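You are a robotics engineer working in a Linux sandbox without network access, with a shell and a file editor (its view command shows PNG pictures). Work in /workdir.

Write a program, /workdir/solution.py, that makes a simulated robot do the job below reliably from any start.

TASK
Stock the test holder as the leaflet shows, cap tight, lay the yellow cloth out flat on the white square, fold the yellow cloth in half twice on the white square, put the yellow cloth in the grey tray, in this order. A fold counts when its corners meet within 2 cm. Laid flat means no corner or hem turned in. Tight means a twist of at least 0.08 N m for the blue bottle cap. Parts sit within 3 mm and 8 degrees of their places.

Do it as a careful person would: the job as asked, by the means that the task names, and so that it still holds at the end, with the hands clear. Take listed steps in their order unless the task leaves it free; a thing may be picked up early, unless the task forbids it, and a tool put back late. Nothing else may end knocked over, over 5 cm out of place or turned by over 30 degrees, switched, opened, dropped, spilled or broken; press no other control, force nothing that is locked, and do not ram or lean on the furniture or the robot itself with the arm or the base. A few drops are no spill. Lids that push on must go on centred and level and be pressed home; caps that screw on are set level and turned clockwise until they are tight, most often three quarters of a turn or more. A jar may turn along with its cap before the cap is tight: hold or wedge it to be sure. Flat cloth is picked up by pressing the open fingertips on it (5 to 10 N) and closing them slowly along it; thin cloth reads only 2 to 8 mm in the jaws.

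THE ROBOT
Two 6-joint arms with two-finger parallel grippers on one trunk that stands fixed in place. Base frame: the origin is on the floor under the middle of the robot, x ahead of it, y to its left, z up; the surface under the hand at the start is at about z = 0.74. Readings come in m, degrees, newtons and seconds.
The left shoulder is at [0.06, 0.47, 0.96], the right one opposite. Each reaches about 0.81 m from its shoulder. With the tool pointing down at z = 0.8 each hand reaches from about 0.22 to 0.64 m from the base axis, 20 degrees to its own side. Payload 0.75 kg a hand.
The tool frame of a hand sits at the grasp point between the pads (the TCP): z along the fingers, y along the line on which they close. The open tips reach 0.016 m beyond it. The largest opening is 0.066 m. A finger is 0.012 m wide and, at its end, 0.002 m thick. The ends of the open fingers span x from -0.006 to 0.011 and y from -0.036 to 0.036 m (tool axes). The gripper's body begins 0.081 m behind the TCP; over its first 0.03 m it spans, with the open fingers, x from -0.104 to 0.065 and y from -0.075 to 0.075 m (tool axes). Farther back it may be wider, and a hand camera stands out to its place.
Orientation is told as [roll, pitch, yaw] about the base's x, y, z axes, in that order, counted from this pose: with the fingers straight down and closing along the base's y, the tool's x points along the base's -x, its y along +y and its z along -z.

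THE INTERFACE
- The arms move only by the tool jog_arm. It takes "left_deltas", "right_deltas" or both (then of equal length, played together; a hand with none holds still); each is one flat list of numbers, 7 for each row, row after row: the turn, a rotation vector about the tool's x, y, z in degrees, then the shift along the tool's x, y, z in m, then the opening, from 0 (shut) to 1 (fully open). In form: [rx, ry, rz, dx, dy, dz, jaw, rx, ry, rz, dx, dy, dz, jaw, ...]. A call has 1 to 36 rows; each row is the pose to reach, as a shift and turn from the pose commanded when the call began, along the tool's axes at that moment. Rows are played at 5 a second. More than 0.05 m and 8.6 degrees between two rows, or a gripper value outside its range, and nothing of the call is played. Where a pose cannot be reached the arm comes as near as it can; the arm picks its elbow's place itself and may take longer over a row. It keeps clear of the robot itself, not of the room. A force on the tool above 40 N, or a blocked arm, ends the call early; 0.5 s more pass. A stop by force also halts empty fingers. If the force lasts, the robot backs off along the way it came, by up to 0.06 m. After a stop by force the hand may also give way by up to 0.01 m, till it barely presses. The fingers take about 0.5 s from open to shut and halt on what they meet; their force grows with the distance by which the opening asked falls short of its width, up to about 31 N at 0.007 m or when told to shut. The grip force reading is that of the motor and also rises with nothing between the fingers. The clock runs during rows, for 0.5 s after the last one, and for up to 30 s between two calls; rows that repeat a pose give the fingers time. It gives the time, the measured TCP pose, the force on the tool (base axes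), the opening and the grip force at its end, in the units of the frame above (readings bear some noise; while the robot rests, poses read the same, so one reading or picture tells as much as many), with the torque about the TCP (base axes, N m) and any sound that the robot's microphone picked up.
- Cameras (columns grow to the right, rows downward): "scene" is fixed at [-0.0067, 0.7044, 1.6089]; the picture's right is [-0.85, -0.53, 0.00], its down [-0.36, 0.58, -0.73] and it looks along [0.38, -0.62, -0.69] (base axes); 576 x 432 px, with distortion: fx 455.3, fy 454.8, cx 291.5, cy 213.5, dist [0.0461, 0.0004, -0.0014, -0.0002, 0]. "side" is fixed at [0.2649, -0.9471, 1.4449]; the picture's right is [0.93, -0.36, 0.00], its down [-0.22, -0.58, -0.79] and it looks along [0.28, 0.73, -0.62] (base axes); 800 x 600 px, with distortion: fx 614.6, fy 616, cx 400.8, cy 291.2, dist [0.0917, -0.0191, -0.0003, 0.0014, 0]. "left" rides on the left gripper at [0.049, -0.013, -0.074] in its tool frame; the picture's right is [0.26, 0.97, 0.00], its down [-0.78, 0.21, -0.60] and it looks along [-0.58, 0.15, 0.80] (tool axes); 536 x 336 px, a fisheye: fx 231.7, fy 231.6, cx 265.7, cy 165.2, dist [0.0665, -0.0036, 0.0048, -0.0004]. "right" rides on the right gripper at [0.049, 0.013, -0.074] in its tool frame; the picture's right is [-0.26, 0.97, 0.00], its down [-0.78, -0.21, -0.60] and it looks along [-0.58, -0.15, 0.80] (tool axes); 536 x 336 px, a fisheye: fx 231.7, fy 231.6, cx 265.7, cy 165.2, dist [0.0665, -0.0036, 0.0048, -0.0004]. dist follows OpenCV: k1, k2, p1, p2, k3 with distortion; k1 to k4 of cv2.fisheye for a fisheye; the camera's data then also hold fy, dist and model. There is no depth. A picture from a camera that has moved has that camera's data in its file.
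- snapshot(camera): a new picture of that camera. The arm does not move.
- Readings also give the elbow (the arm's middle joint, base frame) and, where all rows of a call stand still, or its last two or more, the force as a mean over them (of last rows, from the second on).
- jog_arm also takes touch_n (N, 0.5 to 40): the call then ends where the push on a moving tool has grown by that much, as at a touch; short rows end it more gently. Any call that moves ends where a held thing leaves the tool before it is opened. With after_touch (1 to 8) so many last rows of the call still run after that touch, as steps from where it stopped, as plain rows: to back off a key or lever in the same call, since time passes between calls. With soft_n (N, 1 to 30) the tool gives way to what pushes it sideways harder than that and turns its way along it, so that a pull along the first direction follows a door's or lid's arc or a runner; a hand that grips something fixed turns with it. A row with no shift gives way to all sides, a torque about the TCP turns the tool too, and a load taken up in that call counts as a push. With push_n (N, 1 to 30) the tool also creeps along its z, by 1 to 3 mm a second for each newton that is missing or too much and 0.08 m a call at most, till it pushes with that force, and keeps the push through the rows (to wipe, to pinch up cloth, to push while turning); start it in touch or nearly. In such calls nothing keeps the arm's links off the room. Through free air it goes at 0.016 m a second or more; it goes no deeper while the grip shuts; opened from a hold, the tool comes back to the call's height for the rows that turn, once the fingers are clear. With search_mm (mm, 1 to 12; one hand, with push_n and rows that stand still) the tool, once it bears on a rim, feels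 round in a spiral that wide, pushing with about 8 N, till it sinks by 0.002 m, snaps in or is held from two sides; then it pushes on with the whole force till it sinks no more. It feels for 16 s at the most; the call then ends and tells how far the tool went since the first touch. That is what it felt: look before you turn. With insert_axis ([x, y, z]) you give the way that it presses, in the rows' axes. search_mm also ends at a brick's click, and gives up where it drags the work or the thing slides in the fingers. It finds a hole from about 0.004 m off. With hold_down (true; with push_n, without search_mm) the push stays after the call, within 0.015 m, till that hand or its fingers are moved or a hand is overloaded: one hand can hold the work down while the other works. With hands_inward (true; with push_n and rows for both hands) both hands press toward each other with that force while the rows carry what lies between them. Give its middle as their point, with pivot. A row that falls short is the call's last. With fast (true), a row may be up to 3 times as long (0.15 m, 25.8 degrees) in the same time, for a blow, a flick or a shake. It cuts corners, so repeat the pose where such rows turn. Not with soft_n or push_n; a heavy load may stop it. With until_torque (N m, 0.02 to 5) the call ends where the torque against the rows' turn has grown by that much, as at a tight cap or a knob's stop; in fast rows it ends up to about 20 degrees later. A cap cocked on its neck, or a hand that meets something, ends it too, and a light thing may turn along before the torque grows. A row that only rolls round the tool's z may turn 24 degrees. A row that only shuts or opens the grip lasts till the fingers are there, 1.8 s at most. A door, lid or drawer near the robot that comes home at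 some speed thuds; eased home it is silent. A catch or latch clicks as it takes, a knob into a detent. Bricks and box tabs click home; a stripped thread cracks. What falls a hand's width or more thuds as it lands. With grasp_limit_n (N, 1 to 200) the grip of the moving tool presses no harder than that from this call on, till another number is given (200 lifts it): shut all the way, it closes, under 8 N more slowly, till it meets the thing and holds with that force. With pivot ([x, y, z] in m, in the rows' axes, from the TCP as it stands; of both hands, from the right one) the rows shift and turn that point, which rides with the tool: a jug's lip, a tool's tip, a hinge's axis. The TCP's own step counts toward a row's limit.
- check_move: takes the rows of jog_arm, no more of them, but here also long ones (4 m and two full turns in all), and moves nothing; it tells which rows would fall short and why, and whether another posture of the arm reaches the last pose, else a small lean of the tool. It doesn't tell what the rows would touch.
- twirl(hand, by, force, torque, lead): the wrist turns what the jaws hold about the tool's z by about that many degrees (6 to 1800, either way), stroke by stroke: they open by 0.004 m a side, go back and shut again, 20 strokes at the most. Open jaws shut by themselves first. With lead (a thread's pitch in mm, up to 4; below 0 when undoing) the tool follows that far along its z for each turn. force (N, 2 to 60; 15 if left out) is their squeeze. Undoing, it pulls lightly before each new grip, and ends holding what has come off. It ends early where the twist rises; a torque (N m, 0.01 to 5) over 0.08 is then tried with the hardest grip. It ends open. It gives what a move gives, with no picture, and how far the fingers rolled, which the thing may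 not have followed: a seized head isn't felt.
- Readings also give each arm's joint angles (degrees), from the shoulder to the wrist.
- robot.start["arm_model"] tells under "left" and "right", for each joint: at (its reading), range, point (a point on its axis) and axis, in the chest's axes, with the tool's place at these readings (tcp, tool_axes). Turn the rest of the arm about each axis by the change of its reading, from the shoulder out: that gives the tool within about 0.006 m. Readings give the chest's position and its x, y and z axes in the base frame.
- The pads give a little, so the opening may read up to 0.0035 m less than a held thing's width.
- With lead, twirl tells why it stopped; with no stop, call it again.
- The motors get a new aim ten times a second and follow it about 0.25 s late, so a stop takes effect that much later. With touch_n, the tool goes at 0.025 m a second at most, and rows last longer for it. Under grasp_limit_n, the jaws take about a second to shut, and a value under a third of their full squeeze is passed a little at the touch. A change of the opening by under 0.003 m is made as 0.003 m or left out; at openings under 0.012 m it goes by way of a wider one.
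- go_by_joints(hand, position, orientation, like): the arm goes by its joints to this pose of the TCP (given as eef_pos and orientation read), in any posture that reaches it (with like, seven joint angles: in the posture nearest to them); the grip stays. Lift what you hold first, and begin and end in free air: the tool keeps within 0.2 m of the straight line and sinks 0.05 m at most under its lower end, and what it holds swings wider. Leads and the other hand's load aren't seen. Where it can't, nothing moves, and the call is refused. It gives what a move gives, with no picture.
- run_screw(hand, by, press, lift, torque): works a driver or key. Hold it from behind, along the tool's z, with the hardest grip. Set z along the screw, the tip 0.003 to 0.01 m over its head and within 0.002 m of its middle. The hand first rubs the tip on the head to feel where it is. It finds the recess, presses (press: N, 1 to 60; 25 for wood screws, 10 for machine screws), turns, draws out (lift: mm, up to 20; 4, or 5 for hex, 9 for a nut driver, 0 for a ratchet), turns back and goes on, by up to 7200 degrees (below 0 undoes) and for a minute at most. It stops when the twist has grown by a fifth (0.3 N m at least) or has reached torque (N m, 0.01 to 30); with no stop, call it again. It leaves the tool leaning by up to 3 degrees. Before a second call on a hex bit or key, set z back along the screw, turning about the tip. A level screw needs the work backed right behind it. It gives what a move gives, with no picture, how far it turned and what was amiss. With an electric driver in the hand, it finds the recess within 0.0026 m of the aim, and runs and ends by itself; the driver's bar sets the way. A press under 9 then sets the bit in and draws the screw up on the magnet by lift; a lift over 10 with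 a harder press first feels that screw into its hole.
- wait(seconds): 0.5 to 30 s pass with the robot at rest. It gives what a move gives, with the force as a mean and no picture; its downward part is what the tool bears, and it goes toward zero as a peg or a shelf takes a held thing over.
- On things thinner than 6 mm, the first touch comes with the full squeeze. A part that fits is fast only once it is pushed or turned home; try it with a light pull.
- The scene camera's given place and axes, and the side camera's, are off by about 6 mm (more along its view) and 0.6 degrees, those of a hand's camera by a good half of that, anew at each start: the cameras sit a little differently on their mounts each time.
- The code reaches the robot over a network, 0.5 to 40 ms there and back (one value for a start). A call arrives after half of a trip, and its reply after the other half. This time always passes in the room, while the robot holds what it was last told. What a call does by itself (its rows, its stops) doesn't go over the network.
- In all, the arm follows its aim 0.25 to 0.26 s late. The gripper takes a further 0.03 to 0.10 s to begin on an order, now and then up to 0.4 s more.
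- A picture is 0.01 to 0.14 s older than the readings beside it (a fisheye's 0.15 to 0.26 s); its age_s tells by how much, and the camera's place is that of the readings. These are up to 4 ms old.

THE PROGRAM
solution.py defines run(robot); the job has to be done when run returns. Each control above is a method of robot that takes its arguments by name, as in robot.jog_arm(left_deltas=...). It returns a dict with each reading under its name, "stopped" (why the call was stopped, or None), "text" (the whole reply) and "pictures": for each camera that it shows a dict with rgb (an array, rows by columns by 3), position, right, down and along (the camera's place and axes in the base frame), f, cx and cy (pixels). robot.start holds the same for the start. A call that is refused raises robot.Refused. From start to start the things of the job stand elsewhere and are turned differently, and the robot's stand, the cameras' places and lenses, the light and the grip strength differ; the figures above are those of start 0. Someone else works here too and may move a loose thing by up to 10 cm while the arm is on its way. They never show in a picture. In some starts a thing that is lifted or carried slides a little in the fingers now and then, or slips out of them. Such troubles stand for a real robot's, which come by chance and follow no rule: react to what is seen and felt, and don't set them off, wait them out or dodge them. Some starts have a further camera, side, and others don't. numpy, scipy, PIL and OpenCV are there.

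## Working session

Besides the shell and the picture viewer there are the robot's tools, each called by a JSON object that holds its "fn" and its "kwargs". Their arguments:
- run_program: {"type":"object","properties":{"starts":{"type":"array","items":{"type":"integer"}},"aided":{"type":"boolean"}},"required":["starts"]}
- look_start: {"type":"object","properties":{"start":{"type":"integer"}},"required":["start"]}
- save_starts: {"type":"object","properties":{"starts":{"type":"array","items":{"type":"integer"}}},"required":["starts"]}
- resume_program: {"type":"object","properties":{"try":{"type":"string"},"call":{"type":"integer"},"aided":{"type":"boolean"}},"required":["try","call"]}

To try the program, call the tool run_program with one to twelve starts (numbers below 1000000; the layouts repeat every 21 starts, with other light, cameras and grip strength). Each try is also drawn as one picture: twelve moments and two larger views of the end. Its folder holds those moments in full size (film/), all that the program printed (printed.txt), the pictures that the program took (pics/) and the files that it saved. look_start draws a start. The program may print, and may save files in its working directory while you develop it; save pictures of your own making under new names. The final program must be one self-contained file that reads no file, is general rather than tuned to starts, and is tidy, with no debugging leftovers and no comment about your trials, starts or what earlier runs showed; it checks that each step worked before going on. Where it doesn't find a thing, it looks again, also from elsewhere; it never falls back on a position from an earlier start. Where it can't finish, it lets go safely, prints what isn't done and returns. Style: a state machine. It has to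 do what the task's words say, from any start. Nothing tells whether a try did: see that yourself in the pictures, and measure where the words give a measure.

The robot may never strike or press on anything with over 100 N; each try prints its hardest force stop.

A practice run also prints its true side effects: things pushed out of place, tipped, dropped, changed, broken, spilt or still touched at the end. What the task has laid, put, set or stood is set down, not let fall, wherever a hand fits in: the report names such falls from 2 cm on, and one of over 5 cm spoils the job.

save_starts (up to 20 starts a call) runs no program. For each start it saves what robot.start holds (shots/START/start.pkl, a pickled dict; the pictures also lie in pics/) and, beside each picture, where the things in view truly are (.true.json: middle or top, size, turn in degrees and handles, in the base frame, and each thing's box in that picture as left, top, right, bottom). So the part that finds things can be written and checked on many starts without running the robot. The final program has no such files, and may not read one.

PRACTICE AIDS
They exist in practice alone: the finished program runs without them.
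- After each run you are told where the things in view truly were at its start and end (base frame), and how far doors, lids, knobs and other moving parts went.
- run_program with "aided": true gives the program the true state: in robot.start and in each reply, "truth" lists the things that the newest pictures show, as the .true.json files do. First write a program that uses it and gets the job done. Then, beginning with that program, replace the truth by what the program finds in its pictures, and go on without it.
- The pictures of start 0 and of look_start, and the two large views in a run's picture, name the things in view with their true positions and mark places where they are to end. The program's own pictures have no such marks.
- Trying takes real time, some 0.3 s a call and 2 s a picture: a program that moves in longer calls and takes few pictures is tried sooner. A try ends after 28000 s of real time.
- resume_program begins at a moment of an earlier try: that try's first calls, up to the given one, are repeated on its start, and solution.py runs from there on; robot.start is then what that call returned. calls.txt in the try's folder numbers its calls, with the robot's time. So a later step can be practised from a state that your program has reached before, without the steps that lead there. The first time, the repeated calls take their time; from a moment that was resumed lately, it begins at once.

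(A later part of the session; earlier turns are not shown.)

View /workdir/view/a.png

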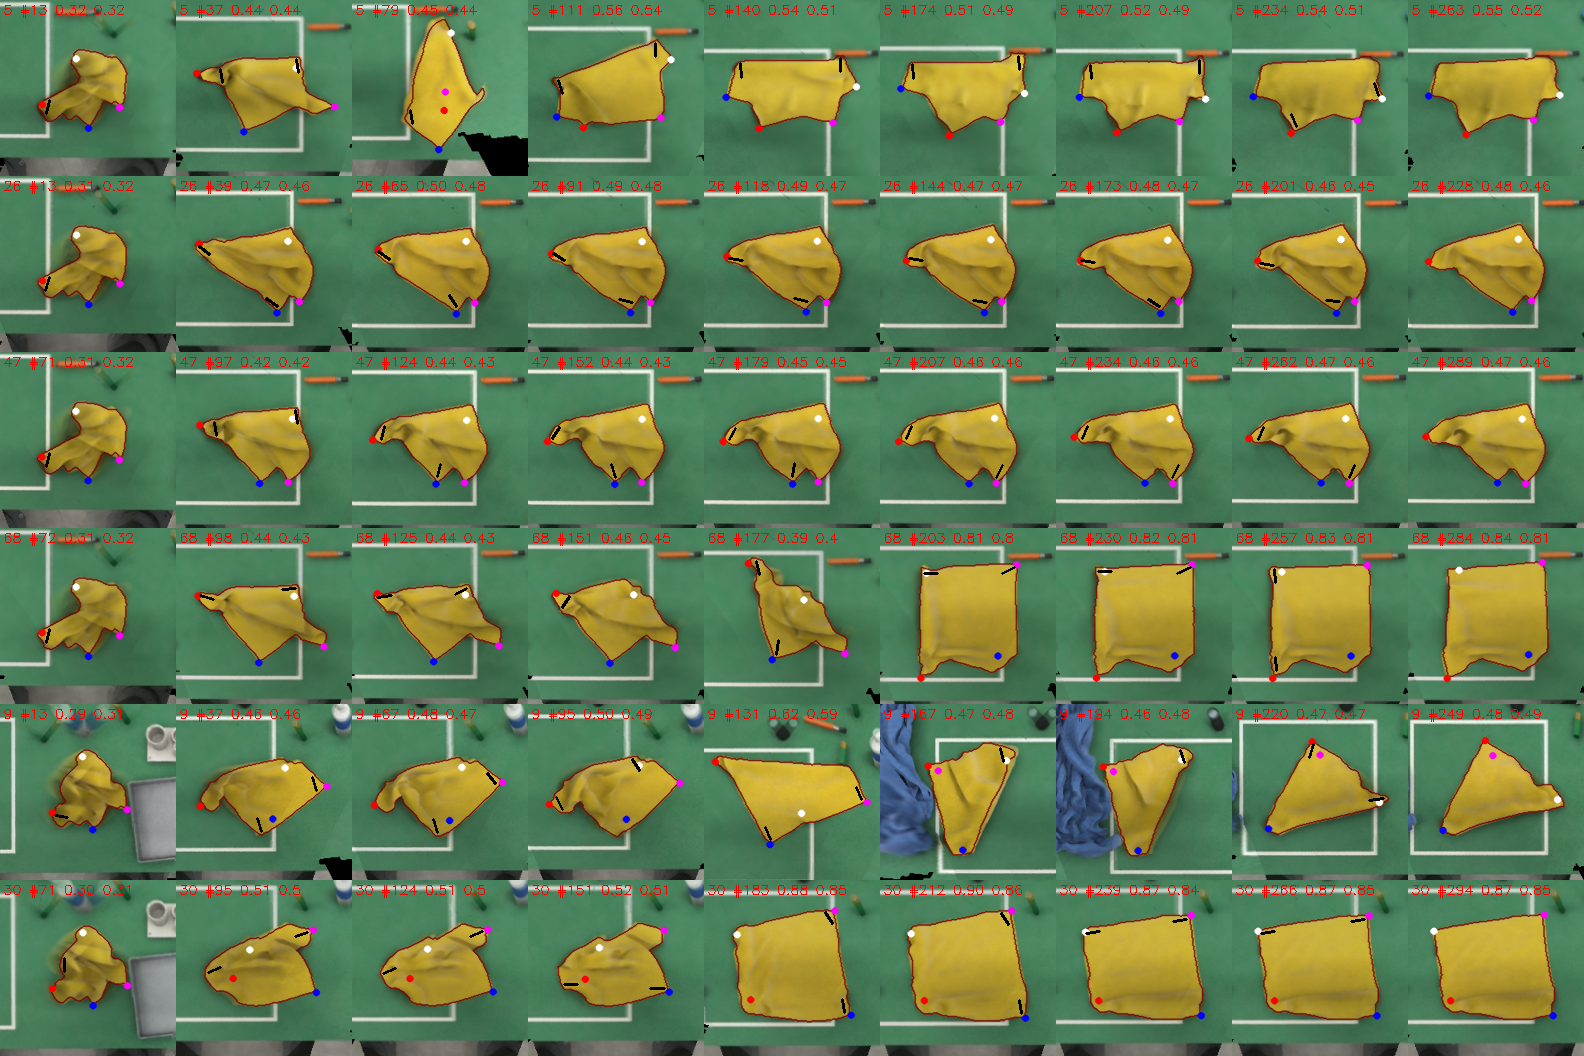

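```bash
cd /workdir && ls && wc -l src/*.py exp/*.py tools/*.py && cat src/i_cloth.py
```

```text
cal
exp
lib.py
pics
runs
shots
solution.py
src
start0
tools
view
   164 src/a_geometry.py
   302 src/b_arm.py
   237 src/c_views.py
   195 src/d_shapes.py
   269 src/e_scene.py
   166 src/f_room.py
   123 src/g_parts.py
   186 src/h_stock.py
   367 src/i_cloth.py
    12 exp/c1.py
    35 exp/cl0.py
    47 exp/e1.py
    13 exp/e2.py
    29 exp/e3.py
    33 exp/e4.py
    23 exp/e5.py
    28 exp/e6.py
    23 exp/rec.py
    30 exp/ses.py
     8 tools/build.py
    12 tools/calls.py
    13 tools/cl.py
    47 tools/dev.py
    41 tools/fitkin.py
    33 tools/geo.py
    14 tools/holds.py
    21 tools/holdtest.py
    31 tools/kin.py
    46 tools/mock.py
    14 tools/mont.py
    14 tools/plot.py
    84 tools/sfm.py
    22 tools/sh.py
    26 tools/stiff.py
    14 tools/track.py
  2722 total


# ---------------------------------------------------------------- seeing the cloth

CLOTH_GRID = Grid([0.18, -0.66], [0.76, 0.54], 0.002)
CLOTH_SIDE = 0.25


class Tip:
    """A pointed place of the cloth's outline, and how much it differs from a corner that lies flat."""

    def __init__(self, point, inward, oddness):
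        self.point, self.inward, self.oddness = point, inward, oddness


class Outline:
    """The cloth as seen from above."""

    def __init__(self, views, z):
        grid = CLOTH_GRID
        yellow, seen = np.ones(grid.shape, np.float32), np.zeros(grid.shape, bool)
        for view in views:
            sees, rgb = grid.look(view, z)
            yellow[sees] = np.minimum(yellow[sees], likeness("cloth", rgb))
            seen |= sees
        patches, count = ndimage.label(ndimage.binary_opening((yellow > 0.5) & seen, np.ones((3, 3))))
        sizes = np.bincount(patches.ravel())[1:]
        if not count or sizes.max() * grid.cell ** 2 < 0.003:
            raise Moved("the cloth is not to be seen")
        self.mask = ndimage.binary_fill_holes(ndimage.binary_closing(patches == 1 + sizes.argmax(), iterations=2))
        self.whole = seen[ndimage.binary_dilation(self.mask, iterations=2)].mean() > 0.998
        self.measure()

    def measure(self):
        grid = CLOTH_GRID
        self.share, self.centre = self.mask.sum() * (grid.cell / CLOTH_SIDE) ** 2, grid.xy[self.mask].mean(0)
        self.inside = (ndimage.distance_transform_edt(self.mask) - ndimage.distance_transform_edt(~self.mask)) * grid.cell
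        border = max(cv2.findContours(self.mask.astype(np.uint8), cv2.RETR_EXTERNAL, cv2.CHAIN_APPROX_NONE)[0], key=len)
        self.border = border[:, 0] * grid.cell + grid.low
        self.box = cv2.boxPoints(cv2.minAreaRect(self.border.astype(np.float32))).astype(float)
        self.sides = norm(self.box[1:3] - self.box[:2]) + grid.cell
        self.gaps = norm(self.box[:, None] - self.border).min(1)
        self.tips = self.find_tips()

    def depth_at(self, X):
        return CLOTH_GRID.read(self.inside + 1, X) - 1

    def find_tips(self):
        lengths = np.r_[0, np.cumsum(norm(np.diff(self.border, axis=0)))]
        border = np.stack([np.interp(np.arange(0, lengths[-1], 0.002), lengths, column) for column in self.border.T], 1)
        smooth, angles = ndimage.gaussian_filter1d(border, 1.0, axis=0, mode="wrap"), []
        for reach in (26, 13):
            back, ahead = (unit(np.roll(smooth, k, 0) - smooth) for k in (reach, -reach))
            inward = unit(back + ahead)
            angles.append(np.where(self.depth_at(smooth + 0.008 * inward) > 0.002,
                                   np.degrees(np.arccos(np.clip(np.sum(back * ahead, 1), -1, 1))), 180))
        sharpest = (angles[1] == ndimage.minimum_filter1d(angles[1], 25, mode="wrap")) & (angles[1] < 150)
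        return [Tip(border[k], inward[k], (abs(angles[0][k] - 93) + abs(angles[1][k] - 96)) / 40) for k in np.flatnonzero(sharpest)]

    def spot_near(self, point, closing, opening):
        """The place nearest to a point where both fingertips, closing along a heading, come down on cloth."""
        spots = CLOTH_GRID.xy[self.mask]
        spots = spots[norm(spots - point) < 0.08]
        half = toward(closing)[:2] * opening / 2
        good = np.minimum(self.depth_at(spots + half), self.depth_at(spots - half)) > 0.008
        return spots[good][np.argmin(norm(spots[good] - point))] if good.any() else None

    def hems(self):
        """Pairs of tips that may be the ends of one hem, with a cost for each, the likeliest first."""
        pairs = []
        for first, second in itertools.combinations(self.tips, 2):
            span = second.point - first.point
            across = (self.border - first.point) @ unit([-span[1], span[0]])
            beyond = min(across.max(), -across.min())
            length = (norm(span) - CLOTH_SIDE) / (0.015 if norm(span) > CLOTH_SIDE else 0.1 - 0.08 * self.share)
            if norm(span) > 0.12:
                pairs.append((min(first.oddness, 2) + min(second.oddness, 2) + abs(length) + beyond / 0.02, first, second))
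        return sorted(pairs, key=lambda pair: pair[0])


# ---------------------------------------------------------------- handling the cloth

class Pinch:
    """Where a hand takes the cloth; its fingers close across the heading."""

    def __init__(self, arm, spot, heading, pose):
        self.arm, self.spot, self.heading, self.pose = arm, spot, heading, pose


class Hands:
    """Handles cloth, with one hand or with both side by side."""

    OPENING, PUSH = 0.03, 6.0
    TIP = np.array([0.004, 0.0, 0.016])

    def __init__(self, place):
        self.place = place

    def point(self, xy, height=0.0):
        return at_height(xy, self.place.bench + height)

    def pose(self, arm, tip, heading, level=False, wish=0.0):
        """The cost and the pose that bring the fingertips to a point, closing across a heading; `level` keeps
        both at one height, and then the lean along the heading comes as near to a wish as it can."""
        best = np.inf, None
        for lean in range(-40, 49, 4) if level else range(0, 57, 4):
            way = heading if level else arm.heading_to(tip)
            R = tool_axes(way, lean, heading - way)
            q = arm.joints_for(tip - R @ self.TIP, R, margin=4.0)
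            cost = np.inf if q is None else arm.strain(q) + ((lean - wish) / 45) ** 2
            if cost < best[0]:
                best = cost, (tip - R @ self.TIP, R)
        return best

    def tip(self, arm):
        p, R = arm.pose
        return p + R @ self.TIP

    def pinches(self, arm, outline, point, heading):
        """The ways to pinch the cloth near a point, with a cost for each; it is least with the given heading."""
        ways = []
        for change in (0, 22, -22, 45, -45, 68, -68, 90):
            spot = outline.spot_near(point, heading + change + 90, self.OPENING)
            for flip in (0, 180) if spot is not None else ():
                cost, pose = self.pose(arm, self.point(spot), heading + change + flip, level=True)
                if pose and self.place.clearance([pose], self.OPENING, cloth=False)[0] > 0.004:
                    ways.append((cost + abs(change) / 30 + norm(spot - point) / 0.02, Pinch(arm, spot, heading + change + flip, pose)))
        return sorted(ways, key=lambda way: way[0])

    def feasible(self, ways):
        """Whether the hands can go through their poses, side by side."""
        if any(pose is None for way in ways.values() for pose in way):
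            return False
        counts = np.max([arm.rows_needed(way[1:], 0.05, way[0]) for arm, way in ways.items()], axis=0)
        paths = [arm.path_through(way[1:], counts, way[0]) for arm, way in ways.items()]
        if any(path is None for path in paths):
            return False
        return len(ways) == 1 or min(Arm.gap_to(*ways, *pair) for pair in zip(*paths)) > 0.012

    def approach(self, poses, opening):
        """Take each hand to a pose, whichever has to go first."""
        for order in (list(poses), list(poses)[::-1]):
            try:
                for arm in order:
                    self.place.travel(arm, poses[arm], opening=opening)
                return
            except Blocked:
                continue
        self.place.park_both()
        for arm in poses:
            self.place.travel(arm, poses[arm], opening=opening)

    def bear_down(self, poses, force, opening=None, rows=1):
        """Push the fingertips on the bench while they go evenly to an opening."""
        commands = {arm: arm.command_to_push(arm.joints_for(*pose, margin=-9.0), -UP * force) for arm, pose in poses.items()}
        for _ in range(rows + 1):
            if play({arm: [command] * rows for arm, command in commands.items()}, opening):
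                return
            for arm in poses:
                arm.check_stop()
                arm.jaw = arm.opening / arm.MAX_OPENING if opening else arm.jaw
            rows = max(rows - 1, 1)

    def take(self, pinches):
        """Pinch the cloth up with each hand."""
        poses = {pinch.arm: pinch.pose for pinch in pinches}
        self.approach({arm: (p + UP * 0.07, R) for arm, (p, R) in poses.items()}, self.OPENING)
        self.lead({arm: [(p + UP * 0.02, R), (p + UP * 0.003, R)] for arm, (p, R) in poses.items()}, step=0.02)
        self.bear_down(poses, self.PUSH)
        self.bear_down(poses, self.PUSH, 0.013, rows=4)
        self.bear_down(poses, 1.5, 0.0)
        self.lead({arm: [(p + UP * 0.012, R)] for arm, (p, R) in poses.items()}, step=0.006, rest=2)
        note("took", [(arm.hand, arm.opening, arm.squeeze) for arm in poses])
        if min(arm.opening for arm in poses) < 0.0007:
            self.release(poses)
            raise Moved("the fingers did not get hold of the cloth")

    def lead(self, ways, **options):
        """Lead the hands through their poses, and on to the last even if the cloth slips."""
        while not move(ways, **options):
            for arm in ways:
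                arm.check_stop()
            arm, way = next(iter(ways.items()))
            nearest = int(np.argmin([norm(p - arm.pose[0]) for p, _ in way]))
            note("lead stopped", arm.reply["stopped"], [(a.opening, a.squeeze) for a in ways])
            ways = {arm: way[nearest:] for arm, way in ways.items()}

    def release(self, poses, force=1.5):
        """Open the hands on the bench, which spreads the pinched cloth again, and lift them off."""
        self.bear_down(poses, force)
        self.bear_down(poses, force, 0.014)
        self.bear_down(poses, force, self.OPENING + 0.004, rows=4)
        self.lead({arm: [(p + UP * 0.02, R), (p + UP * 0.07, R)] for arm, (p, R) in poses.items()}, step=0.02)

    def stretch(self):
        """Draw the hands apart until the cloth between them is taut. Gives their distance."""
        left, right = arms = self.place.arms
        poses, span = [arm.pose for arm in arms], self.tip(left) - self.tip(right)
        for more in np.arange(0.016, 0.34 - norm(span), 0.016):
            self.lead({arm: [(p + unit(span) * more * share, R)] for arm, (p, R), share in zip(arms, poses, (0.5, -0.5))})
            short = norm(span) + more - norm(self.tip(left) - self.tip(right))
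            if short > 0.011 or min(left.opening, right.opening) < 0.0007:
                break
        note("stretch", round(norm(span), 3), round(norm(self.tip(left) - self.tip(right)), 3), left.opening, right.opening)
        return norm(self.tip(left) - self.tip(right))

    def look(self, centre):
        """The cloth's outline, seen from both sides."""
        place, views, stands = self.place, [], {}
        for arm in place.arms:
            side = np.sign(arm.chain.shoulder[1])
            way = np.array([centre[0] - 0.08, centre[1] + 0.19 * side, 0.0]) - at_height(arm.chain.shoulder, 0.0)
            if norm(way) < 0.66:
                stands[arm] = at_height(arm.chain.shoulder + unit(way) * np.clip(norm(way), 0.28, 0.52), place.bench + 0.28)
            else:
                place.park(arm)
        for lean in (8, 32):
            self.approach({arm: (p, tool_axes(heading_of(centre - p[:2]) - 12 * np.sign(arm.chain.shoulder[1]), lean))
                           for arm, p in stands.items()}, Arm.MAX_OPENING)
            views += [place.look(arm) for arm in stands]
        self.views = views
        return Outline(views, place.bench + 0.003)


class Tow:
    """Draws the cloth over the bench by one tip, which also pulls it out to its length."""

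    def __init__(self, hands, outline, goal):
        self.hands, way, options = hands, unit(goal - outline.centre), []
        for arm, tip in itertools.product(hands.place.arms, outline.tips):
            end = goal + way * 0.12
            end = end - toward(arm.heading_to(end))[:2] * max(arm.distance_to(end) - 0.64, 0)
            gain = min((tip.point - outline.centre) @ way, 0.1) + 0.5 * (end - goal) @ way
            if arm.distance_to(tip.point) < 0.72 and (end - tip.point) @ way > 0.02:
                options += [(cost + 0.3 * tip.oddness - gain / 0.02, pinch, end)
                            for cost, pinch in hands.pinches(arm, outline, tip.point, heading_of(tip.inward))[:4]]
        for _, self.pinch, end in sorted(options, key=lambda option: option[0]):
            arm, spot, heading = self.pinch.arm, self.pinch.spot, self.pinch.heading
            self.way = [hands.pose(arm, hands.point(spot + (end - spot) * share, height), heading)[1]
                        for share, height in ((0.0, 0.04), (0.4, 0.1), (0.8, 0.05), (1.0, 0.008), (1.0, 0.0))]
            if hands.feasible({arm: [self.pinch.pose] + self.way}):
                return
        raise Failed("no hand can get at the cloth")

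    def run(self):
        hands, arm = self.hands, self.pinch.arm
        hands.place.park(hands.place.other(arm))
        hands.take([self.pinch])
        hands.lead({arm: self.way[:-1]}, step=0.03)
        hands.release({arm: self.way[-1]})


class Lay:
    """Lifts the cloth by two tips, stretches it between the hands, and lays it down, trailing, round a point."""

    MODE = "along"

    def __init__(self, hands, outline, first, second, middle):
        self.hands, self.middle, options = hands, middle, []
        for left, right in ((first, second), (second, first)):
            turn = wrap(90 - heading_of(left.point - right.point))
            if abs(turn) < 125:
                side = np.sign((outline.centre - left.point) @ toward(-turn)[:2])
                ways = [hands.pinches(arm, outline, tip.point, {"along": -turn, "across": 90 - turn, "diag": heading_of(tip.inward)}[self.MODE])[:6]
                        for arm, tip in zip(hands.place.arms, (left, right))]
                options += [(a[0] + b[0] + abs(turn) / 100, (a[1], b[1]), side) for a, b in itertools.product(*ways)]
        for self.cost, self.pinches, self.side in sorted(options, key=lambda option: option[0]):
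            joints = [pinch.arm.joints_for(*pinch.pose) for pinch in self.pinches]
            if Arm.gap_to(*hands.place.arms, *joints) > 0.015:
                self.span = self.pinches[0].spot - self.pinches[1].spot
                self.turn = wrap(90 - heading_of(self.span))
                rise, fall = self.rise(), self.fall(CLOTH_SIDE)
                if hands.feasible({pinch.arm: [pinch.pose] + rise[pinch.arm] + fall[pinch.arm] for pinch in self.pinches}):
                    return
        raise Failed("the hands cannot take the cloth there")

    def ways(self, stations, width):
        """Both hands' poses for some stations: the point between them, its height, and the share of the turn."""
        hands = self.hands
        return {pinch.arm: [hands.pose(pinch.arm, hands.point(xy, height) + toward(90 - self.turn * (1 - share)) * width * half,
                                       pinch.heading + self.turn * share)[1] for xy, height, share in stations]
                for pinch, half in zip(self.pinches, (0.5, -0.5))}

    def rise(self):
        here, there = (self.pinches[0].spot + self.pinches[1].spot) / 2, self.middle + [0.04 * self.side - 0.02, 0.0]
        return self.ways([(here, 0.05, 0.0), (0.7 * here + 0.3 * there, 0.16, 0.3), (there, 0.25, 1.0)], norm(self.span))

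    def fall(self, width):
        end = self.middle[0] - self.side * (CLOTH_SIDE / 2 - 0.012)
        start = np.clip(end + self.side * 0.3, 0.25, 0.6)
        stations = [(start, 0.28), (start - self.side * 0.02, 0.21), (end + self.side * 0.06, 0.05), (end, 0.008), (end, 0.0)]
        return self.ways([([x, self.middle[1]], height, 1.0) for x, height in stations], width)

    def run(self):
        hands = self.hands
        hands.take(self.pinches)
        hands.lead(self.rise(), step=0.035)
        width = hands.stretch() + 0.002
        fall = self.fall(width)
        if not hands.feasible({arm: [arm.pose] + way for arm, way in fall.items()}):
            fall = self.fall(CLOTH_SIDE)
        hands.lead({arm: way[:-1] for arm, way in fall.items()}, step=0.028)
        hands.release({arm: way[-1] for arm, way in fall.items()})


class Slide:
    """Moves the flat cloth, with the open fingertips pressed on it near the hem that goes ahead."""

    def __init__(self, hands, outline, goal):
        self.hands, options = hands, []
        middle = outline.box.mean(0)
        hem = max((outline.box + np.roll(outline.box, 1, 0)) / 2 - middle, key=lambda out: out @ (goal - middle))
        turn, reach = wrap(-4 * heading_of(hem)) / 4, norm(hem) - 0.025
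        for arm, flip in itertools.product(hands.place.arms, (0, 180)):
            shares = np.linspace(0, 1, 4)
            stations = [hands.pose(arm, hands.point(middle + (goal - middle) * share) + toward(heading_of(hem) + turn * share) * reach,
                                   heading_of(hem) + turn * share + flip, level=True) for share in shares]
            if hands.feasible({arm: [pose for _, pose in stations]}):
                options.append((sum(cost for cost, _ in stations), arm, [pose for _, pose in stations]))
        if not options:
            raise Failed("no hand can slide the cloth")
        _, self.arm, self.way = min(options, key=lambda option: option[0])

    def run(self):
        hands, arm, (p, R) = self.hands, self.arm, self.way[0]
        hands.place.park(hands.place.other(arm))
        hands.approach({arm: (p + UP * 0.05, R)}, arm.MAX_OPENING)
        hands.lead({arm: [(p + UP * 0.003, R)]}, step=0.015)
        hands.bear_down({arm: (p, R)}, 3.0)
        path = arm.path_through(self.way[1:], arm.rows_needed(self.way[1:], 0.015, self.way[0]), self.way[0])
        pull = unit(self.way[-1][0] - p) * 2.0 - UP * 3.0
        play({arm: [arm.command_to_push(q, pull) for q in path]})
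        note("slid", (arm.pose[0] - self.way[-1][0]) * 1e3, arm.force, arm.reply["stopped"])
        arm.check_stop()
        arm.bear(arm.q, np.zeros(3))
        arm.shift(UP * 0.06, step=0.02)


class Fold:
    """Takes the middle of one edge over to that of the opposite edge."""

    def __init__(self, hands, outline, swing=40, height=0.05, mode="along", beyond=0.0):
        self.hands, options = hands, []
        edges = (outline.box + np.roll(outline.box, 1, 0)) / 2
        for arm, k, flip in itertools.product(hands.place.arms, range(4), (0, 180)):
            start, end = edges[k], edges[k - 2]
            if norm(end - start) < 0.8 * outline.sides.max():
                continue
            way, heading, sense = unit(end - start), heading_of(end - start) + flip, 1 if flip == 0 else -1
            spot = outline.spot_near(start, heading + 90, hands.OPENING)
            end = end - way * ((spot - start) @ way - beyond)
            stations = [(0.0, 0.0, 1.0), (0.08, 0.6 * height, 0.8), (0.3, height, 0.3), (0.7, height, -0.5), (0.93, 0.5 * height, -1.0), (1.0, 0.01, -1.0), (1.0, 0.0, -1.0)]
            poses = [hands.pose(arm, hands.point(spot + (end - spot) * share, z), heading, True, swing * lean * sense) for share, z, lean in stations]
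            if hands.feasible({arm: [pose for _, pose in poses]}):
                options.append((sum(cost for cost, _ in poses), Pinch(arm, spot, heading, poses[0][1]), [pose for _, pose in poses[1:]]))
        if not options:
            raise Failed("no hand can fold the cloth")
        _, self.pinch, self.way = min(options, key=lambda option: option[0])
        note("fold", self.pinch.arm.hand, self.pinch.spot, [round(angle_between(R[:, 2], toward(self.pinch.heading))) - 90 for _, R in [self.pinch.pose] + self.way])

    def run(self):
        hands, arm = self.hands, self.pinch.arm
        hands.place.park(hands.place.other(arm))
        hands.take([self.pinch])
        hands.lead({arm: self.way[:-1]}, step=0.02)
        debug(hands)
        hands.release({arm: self.way[-1]})
```

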